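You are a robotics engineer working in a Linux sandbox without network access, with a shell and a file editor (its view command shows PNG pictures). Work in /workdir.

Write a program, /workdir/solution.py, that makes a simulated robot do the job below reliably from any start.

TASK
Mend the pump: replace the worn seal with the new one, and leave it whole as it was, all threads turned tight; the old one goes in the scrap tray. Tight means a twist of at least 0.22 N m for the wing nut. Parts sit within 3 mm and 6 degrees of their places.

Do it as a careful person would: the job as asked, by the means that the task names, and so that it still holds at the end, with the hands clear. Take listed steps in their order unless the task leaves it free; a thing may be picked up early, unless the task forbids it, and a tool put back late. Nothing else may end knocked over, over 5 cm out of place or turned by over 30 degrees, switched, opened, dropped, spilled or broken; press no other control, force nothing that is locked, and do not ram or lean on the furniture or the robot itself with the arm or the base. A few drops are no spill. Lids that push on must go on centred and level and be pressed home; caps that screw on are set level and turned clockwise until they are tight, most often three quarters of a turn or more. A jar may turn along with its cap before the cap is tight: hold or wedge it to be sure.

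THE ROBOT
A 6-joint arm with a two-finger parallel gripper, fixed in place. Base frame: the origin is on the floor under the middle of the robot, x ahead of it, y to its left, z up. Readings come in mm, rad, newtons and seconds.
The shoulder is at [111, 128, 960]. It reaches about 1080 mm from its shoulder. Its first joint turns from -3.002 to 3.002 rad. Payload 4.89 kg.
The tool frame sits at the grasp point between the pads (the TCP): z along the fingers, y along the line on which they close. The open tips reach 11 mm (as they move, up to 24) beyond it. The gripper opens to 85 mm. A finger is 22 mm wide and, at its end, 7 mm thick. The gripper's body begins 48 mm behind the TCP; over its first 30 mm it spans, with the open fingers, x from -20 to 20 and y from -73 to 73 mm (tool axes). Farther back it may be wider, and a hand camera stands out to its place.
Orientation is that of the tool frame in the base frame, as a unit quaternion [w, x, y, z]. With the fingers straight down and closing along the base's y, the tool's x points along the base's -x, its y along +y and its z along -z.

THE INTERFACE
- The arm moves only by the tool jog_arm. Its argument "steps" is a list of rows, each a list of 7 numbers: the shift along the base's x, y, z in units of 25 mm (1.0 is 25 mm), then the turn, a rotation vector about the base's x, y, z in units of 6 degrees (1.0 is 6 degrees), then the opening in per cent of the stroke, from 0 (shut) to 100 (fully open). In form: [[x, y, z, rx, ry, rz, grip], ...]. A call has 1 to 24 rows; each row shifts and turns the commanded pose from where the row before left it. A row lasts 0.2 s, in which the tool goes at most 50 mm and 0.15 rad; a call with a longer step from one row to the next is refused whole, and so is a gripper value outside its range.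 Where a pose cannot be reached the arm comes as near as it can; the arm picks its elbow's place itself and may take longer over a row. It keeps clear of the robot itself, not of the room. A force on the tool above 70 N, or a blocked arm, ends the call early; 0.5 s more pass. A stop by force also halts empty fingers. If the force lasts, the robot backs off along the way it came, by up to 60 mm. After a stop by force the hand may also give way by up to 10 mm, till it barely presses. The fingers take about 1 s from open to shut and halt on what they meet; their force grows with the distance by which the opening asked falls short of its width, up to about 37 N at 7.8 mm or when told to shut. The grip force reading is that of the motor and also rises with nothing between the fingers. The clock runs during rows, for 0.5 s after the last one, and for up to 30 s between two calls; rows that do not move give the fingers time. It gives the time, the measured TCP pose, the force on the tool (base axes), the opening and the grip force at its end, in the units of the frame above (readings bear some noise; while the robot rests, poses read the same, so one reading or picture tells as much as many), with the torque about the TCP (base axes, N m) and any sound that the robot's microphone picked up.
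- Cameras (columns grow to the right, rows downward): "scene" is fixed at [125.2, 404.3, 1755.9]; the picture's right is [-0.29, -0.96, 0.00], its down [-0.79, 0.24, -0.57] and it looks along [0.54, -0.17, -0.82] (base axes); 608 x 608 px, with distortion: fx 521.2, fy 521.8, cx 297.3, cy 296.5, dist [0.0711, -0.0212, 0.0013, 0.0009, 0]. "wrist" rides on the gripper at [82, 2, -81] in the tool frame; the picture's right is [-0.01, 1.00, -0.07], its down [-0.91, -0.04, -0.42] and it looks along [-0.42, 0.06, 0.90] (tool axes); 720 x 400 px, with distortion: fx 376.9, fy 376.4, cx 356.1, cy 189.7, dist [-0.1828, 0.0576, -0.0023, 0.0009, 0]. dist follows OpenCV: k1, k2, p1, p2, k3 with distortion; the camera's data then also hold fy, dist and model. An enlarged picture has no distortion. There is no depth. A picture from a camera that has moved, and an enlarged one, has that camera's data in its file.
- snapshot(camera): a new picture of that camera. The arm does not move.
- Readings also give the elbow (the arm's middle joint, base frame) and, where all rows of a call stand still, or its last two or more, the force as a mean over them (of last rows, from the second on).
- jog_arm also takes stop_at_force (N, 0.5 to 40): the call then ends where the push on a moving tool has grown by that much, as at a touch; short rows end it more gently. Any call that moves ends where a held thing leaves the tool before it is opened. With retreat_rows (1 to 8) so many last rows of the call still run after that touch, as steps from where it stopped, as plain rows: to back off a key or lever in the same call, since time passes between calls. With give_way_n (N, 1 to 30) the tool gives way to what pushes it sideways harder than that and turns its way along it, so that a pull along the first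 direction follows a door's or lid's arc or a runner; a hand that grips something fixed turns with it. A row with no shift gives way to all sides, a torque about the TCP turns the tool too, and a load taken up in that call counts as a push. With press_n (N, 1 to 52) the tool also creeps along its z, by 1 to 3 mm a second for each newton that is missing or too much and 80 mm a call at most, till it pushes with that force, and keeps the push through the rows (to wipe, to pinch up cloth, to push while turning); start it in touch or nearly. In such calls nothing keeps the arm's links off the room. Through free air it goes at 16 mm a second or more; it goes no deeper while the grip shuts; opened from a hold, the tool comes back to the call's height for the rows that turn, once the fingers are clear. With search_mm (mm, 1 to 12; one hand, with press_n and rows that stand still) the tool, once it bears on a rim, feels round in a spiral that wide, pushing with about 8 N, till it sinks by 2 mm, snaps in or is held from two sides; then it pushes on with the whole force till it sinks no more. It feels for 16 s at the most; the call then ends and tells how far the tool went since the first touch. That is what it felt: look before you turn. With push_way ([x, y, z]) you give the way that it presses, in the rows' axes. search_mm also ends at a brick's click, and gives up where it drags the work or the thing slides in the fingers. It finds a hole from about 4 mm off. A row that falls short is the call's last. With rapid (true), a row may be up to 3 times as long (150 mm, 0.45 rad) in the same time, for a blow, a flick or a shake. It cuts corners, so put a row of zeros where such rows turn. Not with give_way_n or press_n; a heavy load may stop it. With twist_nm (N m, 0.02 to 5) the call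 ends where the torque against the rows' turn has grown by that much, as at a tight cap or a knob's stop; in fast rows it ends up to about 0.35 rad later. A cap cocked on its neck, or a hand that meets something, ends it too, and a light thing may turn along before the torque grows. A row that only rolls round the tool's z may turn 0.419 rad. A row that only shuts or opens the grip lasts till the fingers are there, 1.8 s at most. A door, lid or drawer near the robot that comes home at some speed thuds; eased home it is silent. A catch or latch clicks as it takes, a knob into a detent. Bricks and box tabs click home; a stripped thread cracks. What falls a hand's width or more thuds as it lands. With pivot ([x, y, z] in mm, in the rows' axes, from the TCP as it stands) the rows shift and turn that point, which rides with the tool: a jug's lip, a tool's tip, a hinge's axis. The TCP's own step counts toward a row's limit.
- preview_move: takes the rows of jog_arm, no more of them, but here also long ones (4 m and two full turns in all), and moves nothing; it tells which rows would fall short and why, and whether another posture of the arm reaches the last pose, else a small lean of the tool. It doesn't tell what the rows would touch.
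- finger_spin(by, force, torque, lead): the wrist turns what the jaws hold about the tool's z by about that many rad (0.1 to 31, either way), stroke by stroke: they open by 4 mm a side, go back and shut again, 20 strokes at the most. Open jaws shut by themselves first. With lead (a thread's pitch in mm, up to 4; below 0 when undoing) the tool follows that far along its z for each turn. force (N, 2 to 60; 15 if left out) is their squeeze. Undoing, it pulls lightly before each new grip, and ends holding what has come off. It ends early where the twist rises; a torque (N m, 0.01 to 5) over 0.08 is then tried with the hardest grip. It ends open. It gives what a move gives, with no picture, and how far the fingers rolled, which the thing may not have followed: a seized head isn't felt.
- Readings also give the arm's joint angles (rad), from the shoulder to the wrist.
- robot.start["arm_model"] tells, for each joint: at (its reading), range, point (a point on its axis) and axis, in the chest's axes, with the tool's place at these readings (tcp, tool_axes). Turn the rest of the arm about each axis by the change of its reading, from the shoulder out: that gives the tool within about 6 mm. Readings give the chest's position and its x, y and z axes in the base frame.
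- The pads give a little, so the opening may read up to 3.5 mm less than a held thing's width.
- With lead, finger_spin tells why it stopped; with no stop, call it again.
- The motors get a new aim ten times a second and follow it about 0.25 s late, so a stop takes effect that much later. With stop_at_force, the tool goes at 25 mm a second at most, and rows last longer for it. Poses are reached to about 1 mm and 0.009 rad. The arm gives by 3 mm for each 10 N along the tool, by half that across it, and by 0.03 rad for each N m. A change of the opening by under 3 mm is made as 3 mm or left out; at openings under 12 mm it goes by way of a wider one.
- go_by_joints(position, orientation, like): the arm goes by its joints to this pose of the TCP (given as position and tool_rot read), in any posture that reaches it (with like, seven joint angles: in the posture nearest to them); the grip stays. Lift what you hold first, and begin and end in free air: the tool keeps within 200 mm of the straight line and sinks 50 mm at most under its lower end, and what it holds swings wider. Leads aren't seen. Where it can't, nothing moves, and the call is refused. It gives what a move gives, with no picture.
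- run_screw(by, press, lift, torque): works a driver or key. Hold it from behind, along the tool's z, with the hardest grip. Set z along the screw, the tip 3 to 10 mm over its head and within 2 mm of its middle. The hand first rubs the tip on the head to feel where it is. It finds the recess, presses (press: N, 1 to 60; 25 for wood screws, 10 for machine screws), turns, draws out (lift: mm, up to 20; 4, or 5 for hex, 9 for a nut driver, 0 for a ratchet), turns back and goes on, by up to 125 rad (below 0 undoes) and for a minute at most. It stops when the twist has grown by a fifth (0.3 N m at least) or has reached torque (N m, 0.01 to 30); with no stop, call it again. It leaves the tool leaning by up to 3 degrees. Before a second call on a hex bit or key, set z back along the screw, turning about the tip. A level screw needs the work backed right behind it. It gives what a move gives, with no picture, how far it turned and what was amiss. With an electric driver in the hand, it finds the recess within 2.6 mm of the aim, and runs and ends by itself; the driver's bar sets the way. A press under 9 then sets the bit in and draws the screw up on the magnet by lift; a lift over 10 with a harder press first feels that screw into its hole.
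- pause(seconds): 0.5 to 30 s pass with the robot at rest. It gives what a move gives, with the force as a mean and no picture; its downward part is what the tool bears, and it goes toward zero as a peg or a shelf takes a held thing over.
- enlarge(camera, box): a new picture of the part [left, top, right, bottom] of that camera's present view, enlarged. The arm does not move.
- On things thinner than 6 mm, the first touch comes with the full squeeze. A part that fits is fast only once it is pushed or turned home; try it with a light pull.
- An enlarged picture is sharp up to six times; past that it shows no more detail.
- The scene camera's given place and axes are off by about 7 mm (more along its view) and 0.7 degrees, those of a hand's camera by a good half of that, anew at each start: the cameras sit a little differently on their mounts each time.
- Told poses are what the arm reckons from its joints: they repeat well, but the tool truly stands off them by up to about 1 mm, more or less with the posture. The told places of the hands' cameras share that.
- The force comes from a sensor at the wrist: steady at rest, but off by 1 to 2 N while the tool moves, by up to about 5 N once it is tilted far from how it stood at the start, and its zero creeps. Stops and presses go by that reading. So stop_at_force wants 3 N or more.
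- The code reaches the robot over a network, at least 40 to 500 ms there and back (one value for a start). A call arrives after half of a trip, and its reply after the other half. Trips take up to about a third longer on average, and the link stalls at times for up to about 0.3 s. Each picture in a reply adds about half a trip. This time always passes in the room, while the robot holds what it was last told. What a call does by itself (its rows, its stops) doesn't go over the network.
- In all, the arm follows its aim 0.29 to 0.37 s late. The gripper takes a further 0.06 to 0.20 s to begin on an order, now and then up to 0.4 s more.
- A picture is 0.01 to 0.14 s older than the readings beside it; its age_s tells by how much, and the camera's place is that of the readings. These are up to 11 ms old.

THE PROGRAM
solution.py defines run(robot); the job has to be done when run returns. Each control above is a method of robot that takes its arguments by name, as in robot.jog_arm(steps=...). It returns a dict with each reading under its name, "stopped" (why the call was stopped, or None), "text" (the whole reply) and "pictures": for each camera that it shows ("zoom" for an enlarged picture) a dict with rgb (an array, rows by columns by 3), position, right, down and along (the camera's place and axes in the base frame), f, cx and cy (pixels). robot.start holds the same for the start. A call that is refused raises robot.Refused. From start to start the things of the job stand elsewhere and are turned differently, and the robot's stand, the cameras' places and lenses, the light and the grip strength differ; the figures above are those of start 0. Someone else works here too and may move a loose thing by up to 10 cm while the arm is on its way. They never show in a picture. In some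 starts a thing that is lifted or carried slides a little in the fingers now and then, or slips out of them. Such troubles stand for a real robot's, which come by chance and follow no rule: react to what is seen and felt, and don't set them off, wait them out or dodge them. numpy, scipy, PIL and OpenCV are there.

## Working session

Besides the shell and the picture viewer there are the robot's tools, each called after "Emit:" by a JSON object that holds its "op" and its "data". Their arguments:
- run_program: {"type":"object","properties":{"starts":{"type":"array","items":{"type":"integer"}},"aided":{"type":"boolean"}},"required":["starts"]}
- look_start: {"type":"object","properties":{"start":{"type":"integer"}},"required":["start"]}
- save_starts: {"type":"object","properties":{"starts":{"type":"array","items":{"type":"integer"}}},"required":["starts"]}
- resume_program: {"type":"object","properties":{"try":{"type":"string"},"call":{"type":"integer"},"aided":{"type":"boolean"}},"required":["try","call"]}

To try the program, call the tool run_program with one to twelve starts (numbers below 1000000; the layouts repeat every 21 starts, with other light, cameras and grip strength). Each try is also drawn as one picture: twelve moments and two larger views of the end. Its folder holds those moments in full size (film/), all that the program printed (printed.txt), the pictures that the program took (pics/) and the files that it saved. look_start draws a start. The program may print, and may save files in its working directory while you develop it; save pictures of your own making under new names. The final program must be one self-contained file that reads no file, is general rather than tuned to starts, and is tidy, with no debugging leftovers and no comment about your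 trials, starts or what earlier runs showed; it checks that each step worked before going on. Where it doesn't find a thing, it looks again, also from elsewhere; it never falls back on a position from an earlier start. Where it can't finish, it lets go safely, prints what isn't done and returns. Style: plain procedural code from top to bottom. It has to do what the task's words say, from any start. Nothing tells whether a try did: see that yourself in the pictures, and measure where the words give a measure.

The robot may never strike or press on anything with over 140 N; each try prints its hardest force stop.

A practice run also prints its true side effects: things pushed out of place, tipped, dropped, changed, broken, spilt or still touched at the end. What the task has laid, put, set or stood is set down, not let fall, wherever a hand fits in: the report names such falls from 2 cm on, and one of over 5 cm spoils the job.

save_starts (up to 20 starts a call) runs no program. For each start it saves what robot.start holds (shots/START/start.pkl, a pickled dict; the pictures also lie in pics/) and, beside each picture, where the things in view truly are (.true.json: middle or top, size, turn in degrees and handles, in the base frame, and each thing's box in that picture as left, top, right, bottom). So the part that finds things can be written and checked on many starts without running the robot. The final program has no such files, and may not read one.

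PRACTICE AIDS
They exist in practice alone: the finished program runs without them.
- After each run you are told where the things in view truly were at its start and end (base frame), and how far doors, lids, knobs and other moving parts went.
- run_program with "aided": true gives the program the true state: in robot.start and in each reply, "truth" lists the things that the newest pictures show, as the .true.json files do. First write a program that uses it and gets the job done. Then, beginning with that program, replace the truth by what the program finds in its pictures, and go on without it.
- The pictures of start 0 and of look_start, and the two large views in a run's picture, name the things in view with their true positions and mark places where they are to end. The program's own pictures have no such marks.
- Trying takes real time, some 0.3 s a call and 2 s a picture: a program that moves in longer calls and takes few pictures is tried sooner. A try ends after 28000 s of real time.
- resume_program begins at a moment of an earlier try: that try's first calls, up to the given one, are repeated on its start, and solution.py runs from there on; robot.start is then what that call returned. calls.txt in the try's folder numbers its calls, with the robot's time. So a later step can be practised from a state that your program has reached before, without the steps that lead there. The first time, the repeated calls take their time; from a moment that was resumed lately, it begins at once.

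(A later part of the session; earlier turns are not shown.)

View /workdir/tmp/m.png

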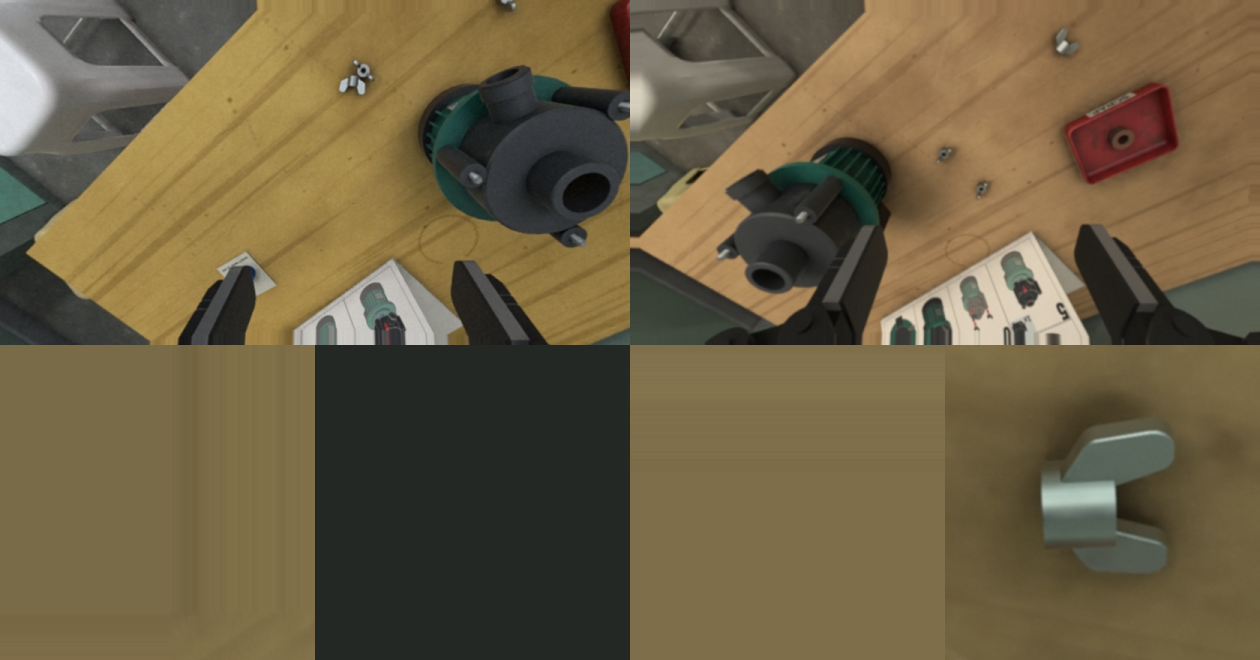

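```bash
cd /workdir && wc -l src/*.py && cat src/a_core.py src/b_shapes.py src/c_vision.py src/d_motion.py
```

```text
   79 src/a_core.py
   35 src/b_shapes.py
  182 src/c_vision.py
  194 src/d_motion.py
  107 src/e_survey.py
  226 src/f_find.py
  275 src/g_handle.py
  320 src/h_job.py
   78 src/z_dev.py
 1496 total
"""Replaces the shaft seal of a pool pump. Units are mm, rad, N and N m, in the robot's base frame."""
import cv2
import numpy as np
from scipy import ndimage
from scipy.spatial.transform import Rotation

UP = np.array([0.0, 0.0, 1.0])
TURN = 2 * np.pi

# What is known of the arm (readings, commanded pose, camera error) and of the work.
arm = {"bias": np.zeros(6)}
work = {}


# ---------------------------------------------------------------- geometry

def unit(v):
    return np.asarray(v, float) / np.linalg.norm(v, axis=-1, keepdims=True)


def rot(vector):
    return Rotation.from_rotvec(vector).as_matrix()


def rotvec(matrix):
    return Rotation.from_matrix(matrix).as_rotvec()


def heading(angle):
    return np.stack([np.cos(angle), np.sin(angle), np.zeros_like(angle)], -1)


def wrap(angle, period=TURN):
    return (angle + period / 2) % period - period / 2


def apart(a, b):
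    return np.hypot(a[..., 0] - b[..., 0], a[..., 1] - b[..., 1])


def axes_of(pose):
    """A part's pose is [x, y, z of its foot, tilt about x, tilt about y, yaw, scale]."""
    return rot([pose[3], pose[4], 0]) @ rot(UP * pose[5])


def placed(pose, points):
    return pose[:3] + pose[6] * np.asarray(points, float) @ axes_of(pose).T


def tip_depth(width):
    """How far the finger tips reach beyond the TCP at this opening."""
    return np.sqrt(57.15 ** 2 - (width / 2 - 6.3) ** 2) - 33.05


# ---------------------------------------------------------------- shapes

def circle(radius, z, centre=(0, 0, 0), count=None):
    """Edge samples: each row is a point and the edge's direction there."""
    count = count or int(12 * np.sqrt(radius))
    angles = (np.arange(count) + 0.5) * TURN / count
    return np.hstack([centre + radius * heading(angles) + z * UP, heading(angles + TURN / 4)])


def line(corners, spacing=1.5):
    rows = []
    for a, b in zip(np.array(corners[:-1], float), np.array(corners[1:], float)):
        count = max(1, round(np.linalg.norm(b - a) / spacing))
        rows += [[*(a + (b - a) * (i + 0.5) / count), *unit(b - a)] for i in range(count)]
    return np.array(rows)


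def rectangle(length, width, z, spacing):
    return line([(i * length / 2, j * width / 2, z) for i, j in ((1, 1), (-1, 1), (-1, -1), (1, -1), (1, 1))], spacing)


def tube(inner, outer, low, high, centre=(0, 0, 0)):
    """An upright solid that hides the edges behind it."""
    return centre[0], centre[1], inner, outer, low, high


# The parts at scale 1, each about its own foot. The pump's x points at the stud opposite the spout.
STUDS = 60.3 * heading(np.arange(3) * TURN / 3)
SEAT = {"seal": 124.3, "spring": 138.6, "impeller": 152.9, "casing": 121.0, "nut": 176.0}
SHAFT_TOP, STUD_TOP, INLET_TOP = 172.0, 185.0, 204.0
WING = [(5.2, 11), (10, 19.5), (13, 21), (16, 19.5), (17, 16), (13, 6)]
SPOUT = [(np.cos(a), np.sin(a)) for a in np.linspace(0, np.pi, 9)]
SHAFT = [(4, 4.1), (-4, 4.1), (-5.5, 2), (-5.9, 0), (-5.5, -2), (-4, -4.1), (4, -4.1), (5.5, -2), (5.9, 0),
         (5.5, 2), (4, 4.1)]

# A shape looks the same again after a turn by its "repeat"; rings have none.
NUT = {"edges": np.vstack([circle(7.35, 11), circle(3.35, 11), circle(7.35, 0)]
                          + [line([(i * x, y, z) for x, z in WING], 2) for i in (1, -1) for y in (1.6, -1.6)]),
       "solids": [tube(3.35, 7.35, 0, 10.8)], "repeat": np.pi}
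CASING = {"edges": np.vstack([circle(51.45, 52.3), circle(49.4, 54.9), circle(20.85, 82.05), circle(14.3, 83)]
                             + [circle(radius, 55, stud) for stud in STUDS for radius in (9.9, 3.9)]
                             + [line([(x, 15.5 * c, 27 + 15.5 * s) for c, s in SPOUT], 3) for x in (-68, -78)]),
          "solids": [tube(0, 51.45, 0, 52), tube(14.3, 20.85, 50, 82)] + [tube(3.9, 9.9, 0, 54.8, stud) for stud in STUDS],
          "repeat": TURN / 3}
IMPELLER = {"edges": np.vstack([circle(40.8, 2.8), circle(12.45, 20.2), rectangle(12.7, 8.9, 20.9, 0.7)]),
            "solids": [tube(0, 12.45, 0, 20)], "repeat": np.pi}
SPRING = {"edges": np.vstack([circle(13.55, 14.3), circle(6.6, 14.3), circle(13.55, 0)]),
          "solids": [tube(6.6, 13.55, 0, 14.1)], "repeat": 0}
SEAL = {"edges": np.vstack([circle(14.4, 14.3), circle(7.3, 14.3), circle(14.4, 0)]),
        "solids": [tube(7.3, 14.4, 0, 14.1)], "repeat": 0}
BARE_STUD = {"edges": np.vstack([circle(9.9, 0), circle(3.9, 0), circle(2.1, 9)]), "solids": [tube(0, 3.2, 0, 8.5)]}
WHOLE_PUMP = {"edges": np.vstack([circle(70.6, 120), circle(51.45, 173.3), circle(49.4, 175.9),
                                  circle(20.85, 203.05), circle(14.3, INLET_TOP)]),
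              "solids": [tube(0, 51.45, 121, 173), tube(14.3, 20.85, 170, 203), tube(0, 17, 132, 165, (-65, 0))]
              + [tube(0, 9, 121, 190, stud) for stud in STUDS]}
PIN_TOPS = {"edges": np.vstack([line([(x, y, SHAFT_TOP) for x, y in SHAFT], 1.2)]
                               + [circle(2.1, STUD_TOP, stud) for stud in STUDS]), "solids": []}
OPEN_PUMP = {"edges": np.vstack([circle(70.6, 120), circle(40.7, 124.2), circle(45.35, 123.1), PIN_TOPS["edges"]]),
             "solids": [tube(0, 14, 121, 150)] + [tube(0, 3, 121, 184, stud) for stud in STUDS]}


# ---------------------------------------------------------------- vision

def make_view(picture, position, axes, width):
    """A picture without distortion, its edge strengths and the hand's state when it was taken."""
    rgb, f, centre = np.asarray(picture["rgb"], np.uint8), picture["f"], np.array([picture["cx"], picture["cy"]])
    valid = np.ones(rgb.shape[:2], np.uint8)
    if picture.get("dist") is not None:
        lens = np.array([[f, 0, centre[0]], [0, picture.get("fy", f), centre[1]], [0, 0, 1]])
        centre = centre + [60, 30]
        ideal = np.array([[f, 0, centre[0]], [0, f, centre[1]], [0, 0, 1]])
        maps = cv2.initUndistortRectifyMap(lens, np.array(picture["dist"], float), None, ideal,
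                                           (rgb.shape[1] + 120, rgb.shape[0] + 60), cv2.CV_32FC1)
        rgb = cv2.remap(rgb, *maps, cv2.INTER_LINEAR, borderMode=cv2.BORDER_REPLICATE)
        valid = cv2.remap(valid, *maps, cv2.INTER_NEAREST)
    tone = np.log(rgb.astype(np.float32) + 25)
    return {"rgb": rgb, "valid": valid, "tone": tone, "slopes": slopes(tone, 1.1), "f": f, "centre": centre,
            "eye": np.array(picture["position"], float),
            "axes": np.array([picture["right"], picture["down"], picture["along"]], float),
            "hand": (position, axes, width)}


def slopes(tone, blur):
    smooth = cv2.GaussianBlur(tone, (0, 0), blur)
    return cv2.Scharr(smooth, -1, 1, 0, scale=1 / 32), cv2.Scharr(smooth, -1, 0, 1, scale=1 / 32)


def camera(view, bias=None):
    bias = arm["bias"] if bias is None else bias
    return view["eye"] + bias[:3] @ view["axes"], rot(bias[3:]) @ view["axes"]


def project(view, points, bias=None):
    eye, axes = camera(view, bias)
    local = (points - eye) @ axes.T
    return view["centre"] + view["f"] * local[..., :2] / np.maximum(local[..., 2:], 1)


def cast(view, pixel, z):
    """The point at height z that a pixel shows."""
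    eye, axes = camera(view)
    ray = np.append((pixel - view["centre"]) / view["f"], 1) @ axes
    return eye + ray * (z - eye[2]) / ray[2]


def pixels_per_mm(view, point):
    return view["f"] / max((point - view["eye"]) @ view["axes"][2], 30)


def sample(image, pixels):
    pixels = np.clip(pixels, -1e4, 1e4).astype(np.float32)
    return cv2.remap(image, pixels[..., 0], pixels[..., 1], cv2.INTER_LINEAR)


def in_sight(view, points):
    """Which points are inside the picture and not behind the fingers."""
    position, axes, width = view["hand"]
    eye, local = (camera(view)[0] - position) @ axes, (points - position) @ axes
    pixels = np.clip(np.round(project(view, points)), -1, view["valid"].shape[::-1]).astype(int) + 1
    seen = np.pad(view["valid"], 1)[pixels[..., 1], pixels[..., 0]] > 0
    for x in (-12, -6, 0, 6, 12):
        share = (eye[0] - x) / np.maximum(eye[0] - local[..., 0], 1e-3)
        crossing = eye + (local - eye) * share[..., None]
        outward, back = np.abs(crossing[..., 1]) - width / 2, tip_depth(width) + 1 - crossing[..., 2]
        seen &= ~((share < 1.03) & (back > 0) & (outward > -0.7) & (outward < 10 + 0.8 * back))
    return seen


def visible_edges(view, shape, pose):
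    """The shape's edge samples that neither the hand nor the shape itself hides."""
    points = shape["edges"][:, :3]
    eye = (camera(view)[0] - pose[:3]) @ axes_of(pose) / pose[6]
    steps = points[:, None] + unit(eye - points)[:, None] * np.geomspace(1.5, 150, 40)[:, None]
    seen = in_sight(view, placed(pose, points))
    for x, y, inner, outer, low, high in shape["solids"]:
        radius = np.hypot(steps[..., 0] - x, steps[..., 1] - y)
        inside = (radius >= inner + 0.2 * (inner > 0)) & (radius < outer - 0.2)
        seen &= ~(inside & (steps[..., 2] > low) & (steps[..., 2] < high)).any(1)
    return shape["edges"][seen]


def edge_pixels(view, edges, pose, bias=None):
    """Where edge samples lie in the picture, and the edges' normals there."""
    pixels = project(view, placed(pose, edges[:, :3]), bias)
    along = project(view, placed(pose, edges[:, :3] + 0.1 * edges[:, 3:]), bias) - pixels
    return pixels, unit(along[:, ::-1] * [1, -1] + 1e-9)


def nearest_edges(view, pixels, normals, reach):
    """Offset along each normal to the best edge within reach, and that edge's strength."""
    offsets = np.arange(-np.ceil(reach) - 0.5, np.ceil(reach) + 0.6, 0.5)
    spots = pixels[:, None] + normals[:, None] * offsets[:, None]
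    across = sum(sample(slope, spots) * normals[:, None, i, None] for i, slope in enumerate(view["slopes"]))
    strength = np.sqrt((across ** 2).mean(2))
    before, middle, after = strength[:, :-2], strength[:, 1:-1], strength[:, 2:]
    merit = (middle > before) * (middle >= after) * middle / (middle + 0.04)
    best = np.arange(len(pixels)), (merit * np.exp(-(offsets[1:-1] / reach) ** 2)).argmax(1)
    bend = np.minimum(before[best] + after[best] - 2 * middle[best], -1e-9)
    fine = np.clip(0.25 * (before[best] - after[best]) / bend, -0.25, 0.25)
    return offsets[1:-1][best[1]] + fine, middle[best] * (merit[best] > 0)


def fit(views, shape, pose, doubt, slack, bias_doubt=np.zeros(6)):
    """Pulls the shape onto the pictures' edges from up to slack mm off.

    doubt is how uncertain each number of the pose is (0 keeps it). With bias_doubt the error of the
    camera's mounting is solved for as well, and kept.
    """
    start, doubt = np.concatenate([pose, arm["bias"]]), np.concatenate([doubt, bias_doubt])
    state, free = start.copy(), np.flatnonzero(doubt)
    for step, share in enumerate((1, 1, 0.7, 0.5, 0.35, 0.25, 0.15, 0.1, 0, 0)):
        if step % 4 == 0:
            shown = [(view, visible_edges(view, shape, state[:7])) for view in views]
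        normal, pull = np.eye(len(free)), (start - state)[free] / doubt[free]
        for view, edges in shown:
            if not len(edges):
                continue
            scale = pixels_per_mm(view, placed(state[:7], edges[:, :3].mean(0)))
            reach = max(slack * share * scale, 0.3 * scale, 2)
            pixels, normals = edge_pixels(view, edges, state[:7], state[7:])
            offset, strength = nearest_edges(view, pixels, normals, reach)
            weight = strength ** 2 / (strength ** 2 + 0.02 ** 2) / (1 + (4 * offset / reach) ** 2) / (reach / 2)
            columns = []
            for i in free:
                nudged = state + 1e-3 * doubt * (np.arange(13) == i)
                moved = project(view, placed(nudged[:7], edges[:, :3]), nudged[7:]) - pixels
                columns.append(1e3 * (moved * normals).sum(1))
            weighted = np.array(columns) * weight
            normal += weighted @ np.transpose(columns)
            pull += weighted @ offset
        state[free] += np.linalg.solve(normal, pull) * doubt[free]
    arm["bias"] = state[7:]
    return state[:7]


def support(views, shape, pose, tolerance=0.5):
    """The share of the shape's visible edges that the pictures really show."""
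    hits = []
    for view in views:
        edges = visible_edges(view, shape, pose)
        if len(edges):
            reach = max(tolerance * pixels_per_mm(view, placed(pose, edges[:, :3].mean(0))), 1)
            offset, strength = nearest_edges(view, *edge_pixels(view, edges, pose), 2 * reach)
            hits += list((np.abs(offset) < reach) & (strength > 0.015))
    return np.sum(hits) / max(len(hits), 0.3 * len(shape["edges"]))


def edge_maps(view, shrink):
    """How much of an edge there is at each pixel of the shrunken picture, for eight directions."""
    small = cv2.resize(view["tone"], None, fx=shrink, fy=shrink, interpolation=cv2.INTER_AREA)
    along_x, along_y = slopes(small, 0.8)
    maps = np.array([np.sqrt(((np.cos(a) * along_x + np.sin(a) * along_y) ** 2).mean(2))
                     for a in np.arange(8, dtype=np.float32) * np.pi / 8])
    maps = np.maximum(maps - np.roll(maps, 4, 0), 0)
    return np.pad(maps / (maps + 0.04), ((0, 0), (1, 1), (1, 1)))


def search(views, shape, guesses, reach, step, keep=1, allowed=None):
    """Slides each guessed pose level by up to reach mm, to allowed places only; gives the best-matching poses."""
    span = np.arange(-int(reach / step), int(reach / step) + 1) * step
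    shifts = np.stack(np.meshgrid(span, span, [0.0], indexing="ij"), -1).reshape(-1, 3)
    if allowed:
        shifts = shifts[allowed(guesses[0][:3] + shifts) | ~shifts.any(1)]
    scores = np.zeros((len(guesses), len(shifts)))
    for view in views:
        shrink = min(1.0, 1.2 / step / pixels_per_mm(view, placed(guesses[0], shape["edges"][:, :3].mean(0))))
        maps = edge_maps(view, shrink)
        for score, guess in zip(scores, guesses):
            edges = visible_edges(view, shape, guess)
            edges = edges[::1 + len(edges) // 120]
            normals = edge_pixels(view, edges, guess)[1]
            ways = np.round(np.arctan2(normals[:, 1], normals[:, 0]) * 8 / np.pi).astype(int) % 8
            for point, way in zip(placed(guess, edges[:, :3]), ways):
                column, row = ((project(view, point + shifts) + 0.5) * shrink + 1).astype(int).T
                score += maps[way, row.clip(0, maps.shape[1] - 1), column.clip(0, maps.shape[2] - 1)] / len(edges)
    found = []
    for _ in range(keep):
        which, where = np.unravel_index(scores.argmax(), scores.shape)
        found.append(guesses[which] + np.append(shifts[where], np.zeros(4)))
        scores[:, apart(shifts, shifts[where]) < 4 * step] = -1
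    return found


# ---------------------------------------------------------------- the arm

SHOULDER = np.array([60.0, 0.0, 960.0])
REACH, ROLL_LIMIT, FULL_OPENING = 814.0, 3.02, 85.0
# The arm gives by this many mm for each newton along the tool.
GIVE = 0.3
# Balls (x, y, z, radius) round the hand and its camera, in the tool's axes.
HAND_BALLS = np.array([(0, side * y, z, r) for side in (1, -1) for y, z, r in ((26, 8, 13), (40, -25, 20), (48, -62, 24))]
                      + [(0, 0, z, 44) for z in (-100, -145, -190, -235, -270)] + [(80, 0, -92, 34)], float)


def arm_plane(position, along):
    """For a tool pose: how far the arm is stretched, its plane's normal, and the tool's x at roll 0."""
    wrist = position - 242 * along - SHOULDER
    swing = np.arctan2(wrist[1], wrist[0]) - np.arcsin(134 / max(np.hypot(*wrist[:2]), 135))
    normal = heading(swing + TURN / 4)
    inward = unit(np.cross(normal, along))
    return np.linalg.norm(wrist + 100 * inward - 134 * normal), normal, inward


def roll_of(position, axes):
    inward = arm_plane(position, axes[:, 2])[2]
    return np.arctan2(np.cross(inward, axes[:, 0]) @ axes[:, 2], inward @ axes[:, 0])


def rolled(position, along, roll):
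    x = rot(along * roll) @ arm_plane(position, along)[2]
    return np.column_stack([x, np.cross(along, x), along])


def pointing_down(yaw):
    return np.column_stack([heading(yaw), heading(yaw - TURN / 4), -UP])


def within_reach(position, axes):
    """These axes, leant outward just enough for the arm to reach the position."""
    for _ in range(400):
        stretch, normal, _ = arm_plane(position, axes[:, 2])
        if stretch <= REACH:
            break
        axes = rot(-0.003 * normal) @ axes
    return axes


def at_roll(position, roll):
    return rolled(position, within_reach(position, pointing_down(0.0))[:, 2], roll)


def arm_balls(position, axes):
    _, normal, inward = arm_plane(position, axes[:, 2])
    wrist = position - 242 * axes[:, 2]
    joint = wrist + 100 * inward - 127 * normal
    links = [wrist + a * inward + b * normal for a, b in ((50, 0), (100, 0), (125, 0), (100, -45), (100, -90))]
    links += [joint - 20 * normal] + [joint + d * unit(SHOULDER - joint) for d in range(0, 300, 45)]
    return (np.vstack([position + HAND_BALLS[:, :3] @ axes.T, links]),
            np.append(HAND_BALLS[:, 3], np.full(len(links), 44)))


def note(reply):
    w, x, y, z = reply["tool_rot"]
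    arm.update(position=np.array(reply["position"], float), axes=Rotation.from_quat([x, y, z, w]).as_matrix(),
               force=np.array(reply.get("mean force", reply["contact_force"]), float),
               torque=np.array(reply["wrist_torque"], float), width=reply["width"],
               roll=reply["joint angles"][6], stopped=reply.get("stopped"))


def wake(robot):
    note(robot.start)
    lens = robot.start["pictures"]["wrist"]
    arm.update(robot=robot, aim=arm["position"], aim_axes=arm["axes"], opening=FULL_OPENING, bias=np.zeros(6),
               lens=lens, mount=(np.array(lens["position"]) - arm["position"]) @ arm["axes"],
               mount_axes=np.array([lens["right"], lens["down"], lens["along"]]) @ arm["axes"])


def row(shift=(0, 0, 0), turn=(0, 0, 0), opening=None):
    if opening is not None:
        arm["opening"] = opening
    return [*map(float, np.divide(shift, 25)), *map(float, np.degrees(turn) / 6),
            float(100 * arm["opening"] / FULL_OPENING)]


def held_part():
    return next((part for part in work.get("parts", {}).values() if part["place"] == "hand"), None)


def jog(rows, **options):
    """Runs the rows, keeping track of the commanded pose and of the grip. False if something stopped them."""
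    for first in range(0, len(rows), 24):
        note(arm["robot"].jog_arm(steps=rows[first:first + 24], **options))
        for step in rows[first:first + 24]:
            arm["aim"] = arm["aim"] + 25 * np.array(step[:3])
            arm["aim_axes"] = rot(6 * np.radians(step[3:6])) @ arm["aim_axes"]
        # The joints stick a little, so the next move makes up for only a part of a small error.
        error = arm["position"] - arm["aim"]
        arm["aim"] = arm["position"] - np.clip(0.75 * error, -1, 1)
        arm["aim_axes"] = rot(-np.clip(0.75 * rotvec(arm["axes"] @ arm["aim_axes"].T), -0.008, 0.008)) @ arm["axes"]
        if arm["stopped"]:
            arm["aim"][2] = arm["position"][2]
        elif "press_n" in options:
            arm["aim"][2] = arm["position"][2] - GIVE * options["press_n"]
        elif error[2] > 1.5:
            arm["aim"][2] = arm["position"][2] - min(error[2], 15)
        part = held_part()
        if part and arm["width"] < 1.5:
            part["place"], part["pose"][:2] = "lost", arm["position"][:2]
            raise RuntimeError(f"the {part['name']} slipped out of the fingers")
        if arm["stopped"]:
            return False
    return True


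def rows_between(start, start_axes, end, end_axes, pace=40):
    """Rows along a straight line, pace mm each at most, that keep the wrist's roll inside its range."""
    rolls = roll_of(start, start_axes), roll_of(end, end_axes)
    count = max(int(np.ceil(np.linalg.norm(end - start) / pace)), int(abs(rolls[1] - rolls[0]) / 0.2), 1)
    while True:
        frames = [rolled(start + (end - start) * t, unit(start_axes[:, 2] * (1 - t) + end_axes[:, 2] * t),
                         rolls[0] * (1 - t) + rolls[1] * t) for t in np.linspace(0, 1, count + 1)]
        turns = [rotvec(b @ a.T) for a, b in zip(frames, frames[1:])]
        if np.linalg.norm(turns, axis=1).max() < 0.148:
            return [row((end - start) / count, turn) for turn in turns]
        count += 1


def roll_rows(angle, along, pace=0.41, shift=(0, 0, 0)):
    count = max(int(np.ceil(abs(angle) / pace)), 1)
    return [row(np.divide(shift, count), along * angle / count)] * count


def reaches(position, axes, pace, **options):
    """Moves along a straight line. False if the tool met something on the way."""
    for _ in range(3):
        if jog(rows_between(arm["aim"], arm["aim_axes"], position, within_reach(position, axes), pace), **options):
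            return True
        if "left the tool" not in arm["stopped"]:
            break
    return False


def move(position, axes=None, pace=40):
    if not reaches(position, arm["aim_axes"] if axes is None else axes, pace):
        raise RuntimeError(f"the arm was stopped ({arm['stopped']})")


def touches(position, axes, pace, force):
    """Feels its way toward the pose. True if it met that much force on the way."""
    return not reaches(position, axes, pace, stop_at_force=force)


def rise(height, pace=40):
    move(arm["aim"] + height * UP, pace=pace)


def settle(position, axes, tolerance=0.35):
    """Moves there and corrects until the measured place is right."""
    for _ in range(3):
        move(position, axes)
        if apart(arm["position"], position) < tolerance and abs(arm["position"][2] - position[2]) < 2 * tolerance:
            break


def set_opening(opening):
    jog([row(opening=opening)])


def travel(position, axes, hanging=25):
    """Goes up, across above everything on the table, and down. What the hand holds hangs that far below the TCP."""
    height = max(work["top"] + hanging + 22, position[2])
    if apart(arm["aim"], position) > 15 or np.linalg.norm(rotvec(axes @ arm["aim_axes"].T)) > 0.35:
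        if arm["aim"][2] < height - 8:
            move(np.append(arm["aim"][:2], min(height, work["top"] + hanging + 22)))
        if height > position[2]:
            move(np.append(position[:2], height), axes)
    move(position, axes)


def snapshot():
    picture = arm["robot"].snapshot(camera="wrist")["pictures"]["wrist"]
    return make_view(picture, arm["position"], arm["axes"], arm["width"])


def close_up(point, radius):
    """An enlarged picture of the ball of that radius round the point."""
    lens = arm["lens"]
    local = arm["mount_axes"] @ ((point - arm["position"]) @ arm["axes"] - arm["mount"])
    flat = local[:2] / local[2]
    size = np.array(np.shape(lens["rgb"])[1::-1])
    middle = np.array([lens["cx"], lens["cy"]]) + lens["f"] * flat * (1 + lens.get("dist", [0])[0] * min(flat @ flat, 1))
    half = np.clip(radius * lens["f"] / local[2], size[1] / 10, size[1] / 2 - 1)
    middle = np.clip(middle, half, size - half)
    reply = arm["robot"].enlarge(camera="wrist", box=[int(v) for v in (*(middle - half), *(middle + half))])
    return make_view(reply["pictures"]["zoom"], arm["position"], arm["axes"], arm["width"])
```

```bash
cd /workdir && cat src/e_survey.py src/f_find.py
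```

```text
# ---------------------------------------------------------------- the table

CELL = 4.0
GRID = np.stack(np.meshgrid(np.arange(100, 1300, CELL), np.arange(-900, 1100, CELL), [0.0], indexing="ij"), -1)[:, :, 0]
BENCH_HEIGHTS = np.arange(700.0, 781.0, 10.0)


def is_red(rgb):
    return (rgb[..., 0] > 1.85 * rgb[..., 1] + 4) & (rgb[..., 0] > 1.5 * rgb[..., 2] + 4)


def is_blue(rgb):
    return (rgb[..., 2] > 1.7 * rgb[..., 0] + 8) & (rgb[..., 2] > 1.25 * rgb[..., 1] + 4)


def is_teal(rgb):
    return (np.minimum(rgb[..., 1], 1.25 * rgb[..., 2]) > 1.4 * rgb[..., 0] + 3) & ~is_blue(rgb)


def from_above(view, z):
    """The view laid onto the level grid at height z, and where it is valid."""
    return sample(view["rgb"], project(view, GRID + z * UP)).astype(np.float32), in_sight(view, GRID + z * UP)


def ring_mean(image, inner, outer):
    span = np.arange(-int(outer / CELL), int(outer / CELL) + 1) * CELL
    radius = np.hypot(span, span[:, None])
    kernel = ((radius >= inner) & (radius <= outer)).astype(np.float32)
    return cv2.filter2D(image.astype(np.float32), -1, kernel / kernel.sum())


def peaks(score, count, spacing, least):
    score, found = score.copy(), []
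    while len(found) < count and score.max() > least:
        found.append(GRID[np.unravel_index(score.argmax(), score.shape)].copy())
        score[apart(GRID, found[-1]) < spacing] = least
    return found


def sweep(azimuths, radius=600):
    views = []
    for azimuth in azimuths:
        position = SHOULDER + radius * heading(azimuth) + 220 * UP
        move(position, rot(0.1 * heading(azimuth - TURN / 4)) @ pointing_down(azimuth + np.pi))
        views.append(snapshot())
    return views


def spot_pump(views):
    """Rough poses of what looks like the pump, a dark disc over a teal flange, the likeliest first."""
    level = BENCH_HEIGHTS.mean()
    likeness = np.zeros(GRID.shape[:2])
    for view in views:
        rgb, seen = from_above(view, level + 170)
        dark = seen & (rgb.max(2) < 0.6 * np.percentile(view["rgb"].max(2), 85)) & (rgb.max(2) < 1.5 * rgb.min(2) + 8)
        rgb, seen = from_above(view, level + 115)
        likeness += ring_mean(dark, 0, 45) ** 2 * np.minimum(ring_mean(seen & is_teal(rgb), 48, 75), 0.25)
    found = []
    for place in peaks(likeness, 3, 80, 0.03):
        near = sorted(views, key=lambda view: apart(view["eye"], place))[:3]
        guesses = [np.array([*place[:2], z, 0, 0, 0, scale]) for z in BENCH_HEIGHTS for scale in (0.86, 0.92, 0.98, 1.05)]
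        pose = fit(near, WHOLE_PUMP, search(near, WHOLE_PUMP, guesses, 30, 3)[0], [5, 5, 10, 0, 0, 0, 0.04], 5)
        found.append((support(near, WHOLE_PUMP, pose, 1.5), pose))
    return [pose for _, pose in sorted(found, key=lambda item: -item[0])]


def spot_tray(views):
    """The middle of the red tray's floor, or None."""
    best, place = 0.45, None
    for view in views:
        rgb, seen = from_above(view, work["table"] + 20)
        red = (seen & is_red(rgb) & (apart(GRID, work["pump"]) < 650)).astype(np.uint8)
        for outline in cv2.findContours(cv2.morphologyEx(red, cv2.MORPH_OPEN, np.ones((2, 2))), cv2.RETR_EXTERNAL,
                                        cv2.CHAIN_APPROX_SIMPLE)[0]:
            (column, line_), sides, _ = cv2.minAreaRect(outline)
            match = (cv2.contourArea(outline) / max(sides[0] * sides[1], 1)
                     - np.abs(np.sort(sides) * CELL / [95, 125] - 1).sum())
            if match > best:
                best, place = match, GRID[round(line_), round(column)] + (work["table"] + 4) * UP
    return place


def spot_blue(views):
    """Places of blue patches of the seal's size, the likeliest first."""
    likeness = np.zeros(GRID.shape[:2])
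    for view in views:
        rgb, seen = from_above(view, work["table"] + 10)
        blue = seen & is_blue(rgb)
        likeness += np.maximum(ring_mean(blue, 0, 14) - 2 * ring_mean(blue, 22, 32), 0)
    return peaks(likeness * (apart(GRID, work["pump"]) < 550), 3, 40, 0.25)


def bare_table(views):
    """The cells that have the table top's colour in every view that shows them."""
    bare, count = np.ones(GRID.shape[:2], bool), np.zeros(GRID.shape[:2])
    laid = [from_above(view, work["table"]) for view in views]
    tints = [np.diff(np.log(cv2.medianBlur(rgb, 3) + 10), axis=2) for rgb, _ in laid]
    near = apart(GRID, work["pump"]) < 220
    samples = np.vstack([tint[seen & near] for tint, (_, seen) in zip(tints, laid)])
    wood = np.median(samples[samples.sum(1) < np.median(samples.sum(1))], axis=0)
    for tint, (_, seen) in zip(tints, laid):
        bare &= ~seen | (np.linalg.norm(tint - wood, axis=2) < 0.07 + 0.2 * np.linalg.norm(wood))
        count += seen
    labels, _ = ndimage.label(ndimage.binary_opening(ndimage.binary_closing(bare & (count > 1)), iterations=3))
    return labels == 1 + np.bincount(labels.ravel(), minlength=2)[1:].argmax()


# ---------------------------------------------------------------- finding the work

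NUTS = ("first wing nut", "second wing nut", "third wing nut")


def new_part(name, kind, shape, width, tips, radius, height, pin=(0, 0, 0)):
    """width is where the fingers grip it, tips how far above its foot they end, pin its shaft or stud."""
    scale = work["pump"][6]
    part = {"name": name, "kind": kind, "shape": shape, "width": width * scale, "tips": tips * scale,
            "radius": radius * scale, "height": height * scale, "pin": np.array(pin, float), "place": "pump"}
    part["pose"] = seat_of(part)
    work["parts"][name] = part
    return part


def seat_of(part):
    """The pose of a part that is home on the pump."""
    return np.append(placed(work["pump"], part["pin"] + SEAT[part["kind"]] * UP), work["pump"][3:])


def entry_of(part):
    """How far above its seat a part's foot meets the top of its shaft or stud."""
    return ((STUD_TOP if part["kind"] in ("casing", "nut") else SHAFT_TOP) - SEAT[part["kind"]]) * work["pump"][6]


def turned(pose, angle):
    return pose + angle * (np.arange(7) == 5)


def raised(pose, height):
    return pose + height * (np.arange(7) == 2)


def circle_pump(pose):
    """Looks at the pump from all round. Gives the views and the pose that each suggests, or None if it is not there."""
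    views, poses = [], []
    for roll, offset in ((0, (60, 0, -105)), (-2.6, (10, 0, -60)), (-1.3, (5, 20, -55)), (0, (0, -20, -50)),
                         (1.3, (15, 10, -60)), (2.6, (5, -10, -50))):
        position = placed(pose, INLET_TOP * UP) + rolled(pose[:3], -UP, 0) @ offset
        move(position, at_roll(position, roll))
        views.append(close_up(placed(pose, 160 * UP), 90))
        seen = search(views[-1:], WHOLE_PUMP, [pose], 24, 1.2)[0]
        if support(views[-1:], WHOLE_PUMP, fit(views[-1:], WHOLE_PUMP, seen, [9, 9, 15, 0, 0, 0, 0], 3), 0.5) < 0.42:
            return None
        poses.append(seen)
    return views, poses


def calibrate(views, poses):
    """Solves for the pump's pose and for how the camera really sits on the hand."""
    equations, values = [np.diag([0.01, 0.01, 0.02, 0.2, 0.2, 0.2])], [np.zeros(6)]
    for view, pose in zip(views, poses):
        ray = unit(placed(pose, 190 * UP) - view["eye"])
        across = np.eye(3) - np.outer(ray, ray)
        equations.append(np.hstack([across, -across @ view["axes"].T]))
        values.append(across @ (pose - poses[0])[:3])
    solution = np.linalg.lstsq(np.vstack(equations), np.concatenate(values), rcond=None)[0]
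    bias, trials = arm["bias"] + np.append(solution[3:], np.zeros(3)), []
    for change in (-0.03, 0, 0.03):
        arm["bias"] = bias
        pose = poses[0] + [*(solution[:3] - 190 * change * UP), 0, 0, 0, change]
        pose = fit(views, WHOLE_PUMP, pose, [1, 1, 3, 0, 0, 0, 0.01], 2, [1, 1, 1, 0.001, 0.001, 0.001])
        pose = fit(views, WHOLE_PUMP, pose, [5, 5, 5, 0, 0, 0, 0.05], 0.8, [4, 4, 4, 0.008, 0.008, 0.008])
        trials.append((support(views, WHOLE_PUMP, pose, 0.25), pose, arm["bias"]))
    match, pose, arm["bias"] = max(trials, key=lambda trial: trial[0])
    return pose if match > 0.6 else None


def stud_marks(nut_heights):
    """What shows of the three studs above the casing: a nut's hub at its height, or (for None) the bare stud."""
    edges = [BARE_STUD["edges"] if height is None else np.vstack([circle(r, 11 + height) for r in (7.35, 3.35)])
             for height in nut_heights]
    return {"edges": np.vstack([rows + [*(stud + SEAT["nut"] * UP), 0, 0, 0] for rows, stud in zip(edges, STUDS)]),
            "solids": WHOLE_PUMP["solids"][:2]}


def best_yaw(views, marks, pose):
    """The pump's pose, turned by up to a sixth of a turn so that these marks match."""
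    pose = search(views, marks, [turned(pose, a) for a in np.arange(-TURN / 6, TURN / 6, 0.015)], 0, 1.0)[0]
    pose[5] = fit(views, marks, pose, [0.3, 0.3, 1, 0, 0, 0.05, 0], 1.2)[5]
    return pose


def pump_yaw(views, pose):
    """The yaw at which three nut hubs match, and of its three repeats the one with the spout right."""
    pose = best_yaw(views, stud_marks([1, 1, 1]), pose)
    spout = np.array([[(x, y, 155) for x in (-58, -64, -70, -76) for y in (-8, 0, 8)]])
    choices = [turned(pose, i * TURN / 3) for i in range(3)]
    colour = [np.mean([np.ptp(sample(view["tone"], project(view, placed(choice, spout))), axis=2) for view in views])
              for choice in choices]
    return choices[int(np.argmin(colour))]


def touch_inlet(pose):
    """The height of the casing's inlet, felt with the shut finger tips."""
    axes = at_roll(placed(pose, (INLET_TOP + 40) * UP), 1.5)
    position = placed(pose, INLET_TOP * UP) + 19 * pose[6] * axes[:, 1] - tip_depth(0) * axes[:, 2]
    arm["opening"] = 0
    move(position + 25 * UP, axes)
    set_opening(0)
    if not touches(position - 15 * UP, axes, 2, 4):
        raise RuntimeError("the pump was not felt where it was seen")
    rise(2)
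    touches(arm["aim"] - 4 * UP, axes, 0.5, 3)
    height = arm["position"][2] + tip_depth(0) * arm["axes"][2, 2]
    rise(40)
    return height


def measure_pump(rough):
    """Measures the pump closely and notes its parts. False if it is not at the rough pose."""
    arm["bias"] = np.zeros(6)
    circled = circle_pump(rough)
    pose = calibrate(*circled) if circled else None
    if pose is None:
        arm["bias"] = np.zeros(6)
        return False
    views = circled[0]
    pose = pump_yaw(views, pose)
    error = touch_inlet(pose) - placed(pose, INLET_TOP * UP)[2]
    arm["bias"][:3] -= error * arm["mount_axes"][:, 2]
    pose = fit(views, WHOLE_PUMP, raised(pose, error), [5, 5, 0, 0, 0, 0, 0], 1, [4, 4, 4, 0.008, 0.008, 0.008])
    work.update(pump=pose, table=pose[2], top=placed(pose, INLET_TOP * UP)[2], parts={})
    for name, stud in zip(NUTS, STUDS):
        nut = new_part(name, "nut", NUT, 14.7, 2.2, 18, 21, stud)
        guesses = [turned(raised(nut["pose"], z), a) for a in np.arange(18) * np.pi / 18 for z in (0.5, 2.5)]
        nut["pose"] = fit(views, NUT, search(views, NUT, guesses, 0, 1)[0], [0.3, 0.3, 2, 0, 0, 0.2, 0], 1.5)
    new_part("casing", "casing", CASING, 41.7, 62, 82, 83)
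    new_part("impeller", "impeller", IMPELLER, 24.9, 11, 43, 21)
    new_part("spring", "spring", SPRING, 27.1, 2.5, 14, 14.3)
    new_part("worn seal", "seal", SEAL, 28.8, 2.5, 15, 14.3)
    new_part("new seal", "seal", SEAL, 28.8, 2.5, 15, 14.3)
    return True


def find_work():
    """Finds the pump, the scrap tray, the new seal and the bare table, looking from new places until all are found."""
    views = []
    for radius, shift in ((600, 0), (680, 0.18), (520, -0.18), (640, -0.3)):
        arm["opening"] = FULL_OPENING
        move(np.append(arm["aim"][:2], max(arm["aim"][2], SHOULDER[2] + 90)))
        views = sweep(np.arange(-0.65, 1.2, 0.36) + shift, radius)
        if "pump" not in work and not any(measure_pump(rough) for rough in spot_pump(views)[:1]):
            continue
        work.update(bare=bare_table(views), tray=spot_tray(views))
        blue = spot_blue(views)
        if blue and work["tray"] is not None:
            seal = work["parts"]["new seal"]
            seal["pose"][:3], seal["place"] = blue[0] + (work["table"] + 2) * UP, "table"
            return
    raise RuntimeError("the pump, the scrap tray or the new seal was not found")


def look_round(place):
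    """Yields wide views of a place, from above it and then from its sides."""
    for offset, roll in (((0, 0, 0), 0), ((0, -110, 0), -1.5), ((0, 110, 0), 1.5), ((90, 0, 0), 0), ((-70, 0, 0), 3)):
        position = np.append(place[:2], work["top"] + 70) + rolled(place[:3], -UP, 0) @ offset
        travel(position, at_roll(position, roll))
        yield snapshot()


def find_tray():
    """Finds the scrap tray afresh, until it is seen where it was expected."""
    for _ in range(3):
        expected = work["tray"]
        places = (spot_tray([view]) for view in look_round(expected))
        work["tray"] = next((place for place in places if place is not None), expected)
        if work["tray"] is not expected and apart(work["tray"], expected) < 15:
            return
    raise RuntimeError("the scrap tray was not found")


def note_pump(pose):
    """Takes this as the pump's pose; the parts on it go along."""
    on_pump = [(part, part["pose"] - seat_of(part)) for part in work["parts"].values() if part["place"] == "pump"]
    work["pump"] = pose
    for part, offset in on_pump:
        part["pose"] = seat_of(part) + offset


def track_pump(reach):
    """Corrects the pump's pose from a new picture. False if the pump is not within reach mm of it."""
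    views, closed = [close_up(placed(work["pump"], 155 * UP), 85)], work["parts"]["casing"]["place"] == "pump"
    shape = WHOLE_PUMP if closed else OPEN_PUMP
    pose = fit(views, shape, search(views, shape, [work["pump"]], reach, 0.8)[0], [2, 2, 0, 0, 0, 0, 0], 1.2)
    if support(views, shape, pose) < 0.38:
        return False
    if not held_part():
        nuts = [work["parts"][name] for name in NUTS]
        heights = [nut["pose"][2] - seat_of(nut)[2] if nut["place"] == "pump" else None for nut in nuts]
        marks = stud_marks(heights) if closed else PIN_TOPS
        seen = best_yaw(views, marks, pose)
        if support(views, marks, seen) > max(support(views, marks, pose) - 0.05, 0.4):
            pose = seen
    note_pump(pose)
    return True


def check_pump():
    work["pump lost"] = not track_pump(5)
    if work["pump lost"]:
        raise RuntimeError("the pump is not where it was")


def shaft_axes():
    """Hand axes over the pump that keep the fingers between the studs and the wrist near mid-roll."""
    top = placed(work["pump"], INLET_TOP * UP)
    return min((pointing_down(work["pump"][5] + a) for a in (0, np.pi)), key=lambda axes: abs(roll_of(top, axes)))


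def look_at_pump():
    arm["opening"] = 70
    travel(placed(work["pump"], INLET_TOP * UP) + 85 * UP, shaft_axes())
    check_pump()


def find_pump_again():
    for view in look_round(work["pump"]):
        before, shape = work["pump"], WHOLE_PUMP if work["parts"]["casing"]["place"] == "pump" else OPEN_PUMP
        note_pump(search([view], shape, [before], 130, 2)[0])
        if track_pump(8):
            look_at_pump()
            return
        note_pump(before)
    raise RuntimeError("the pump was not found again")
```

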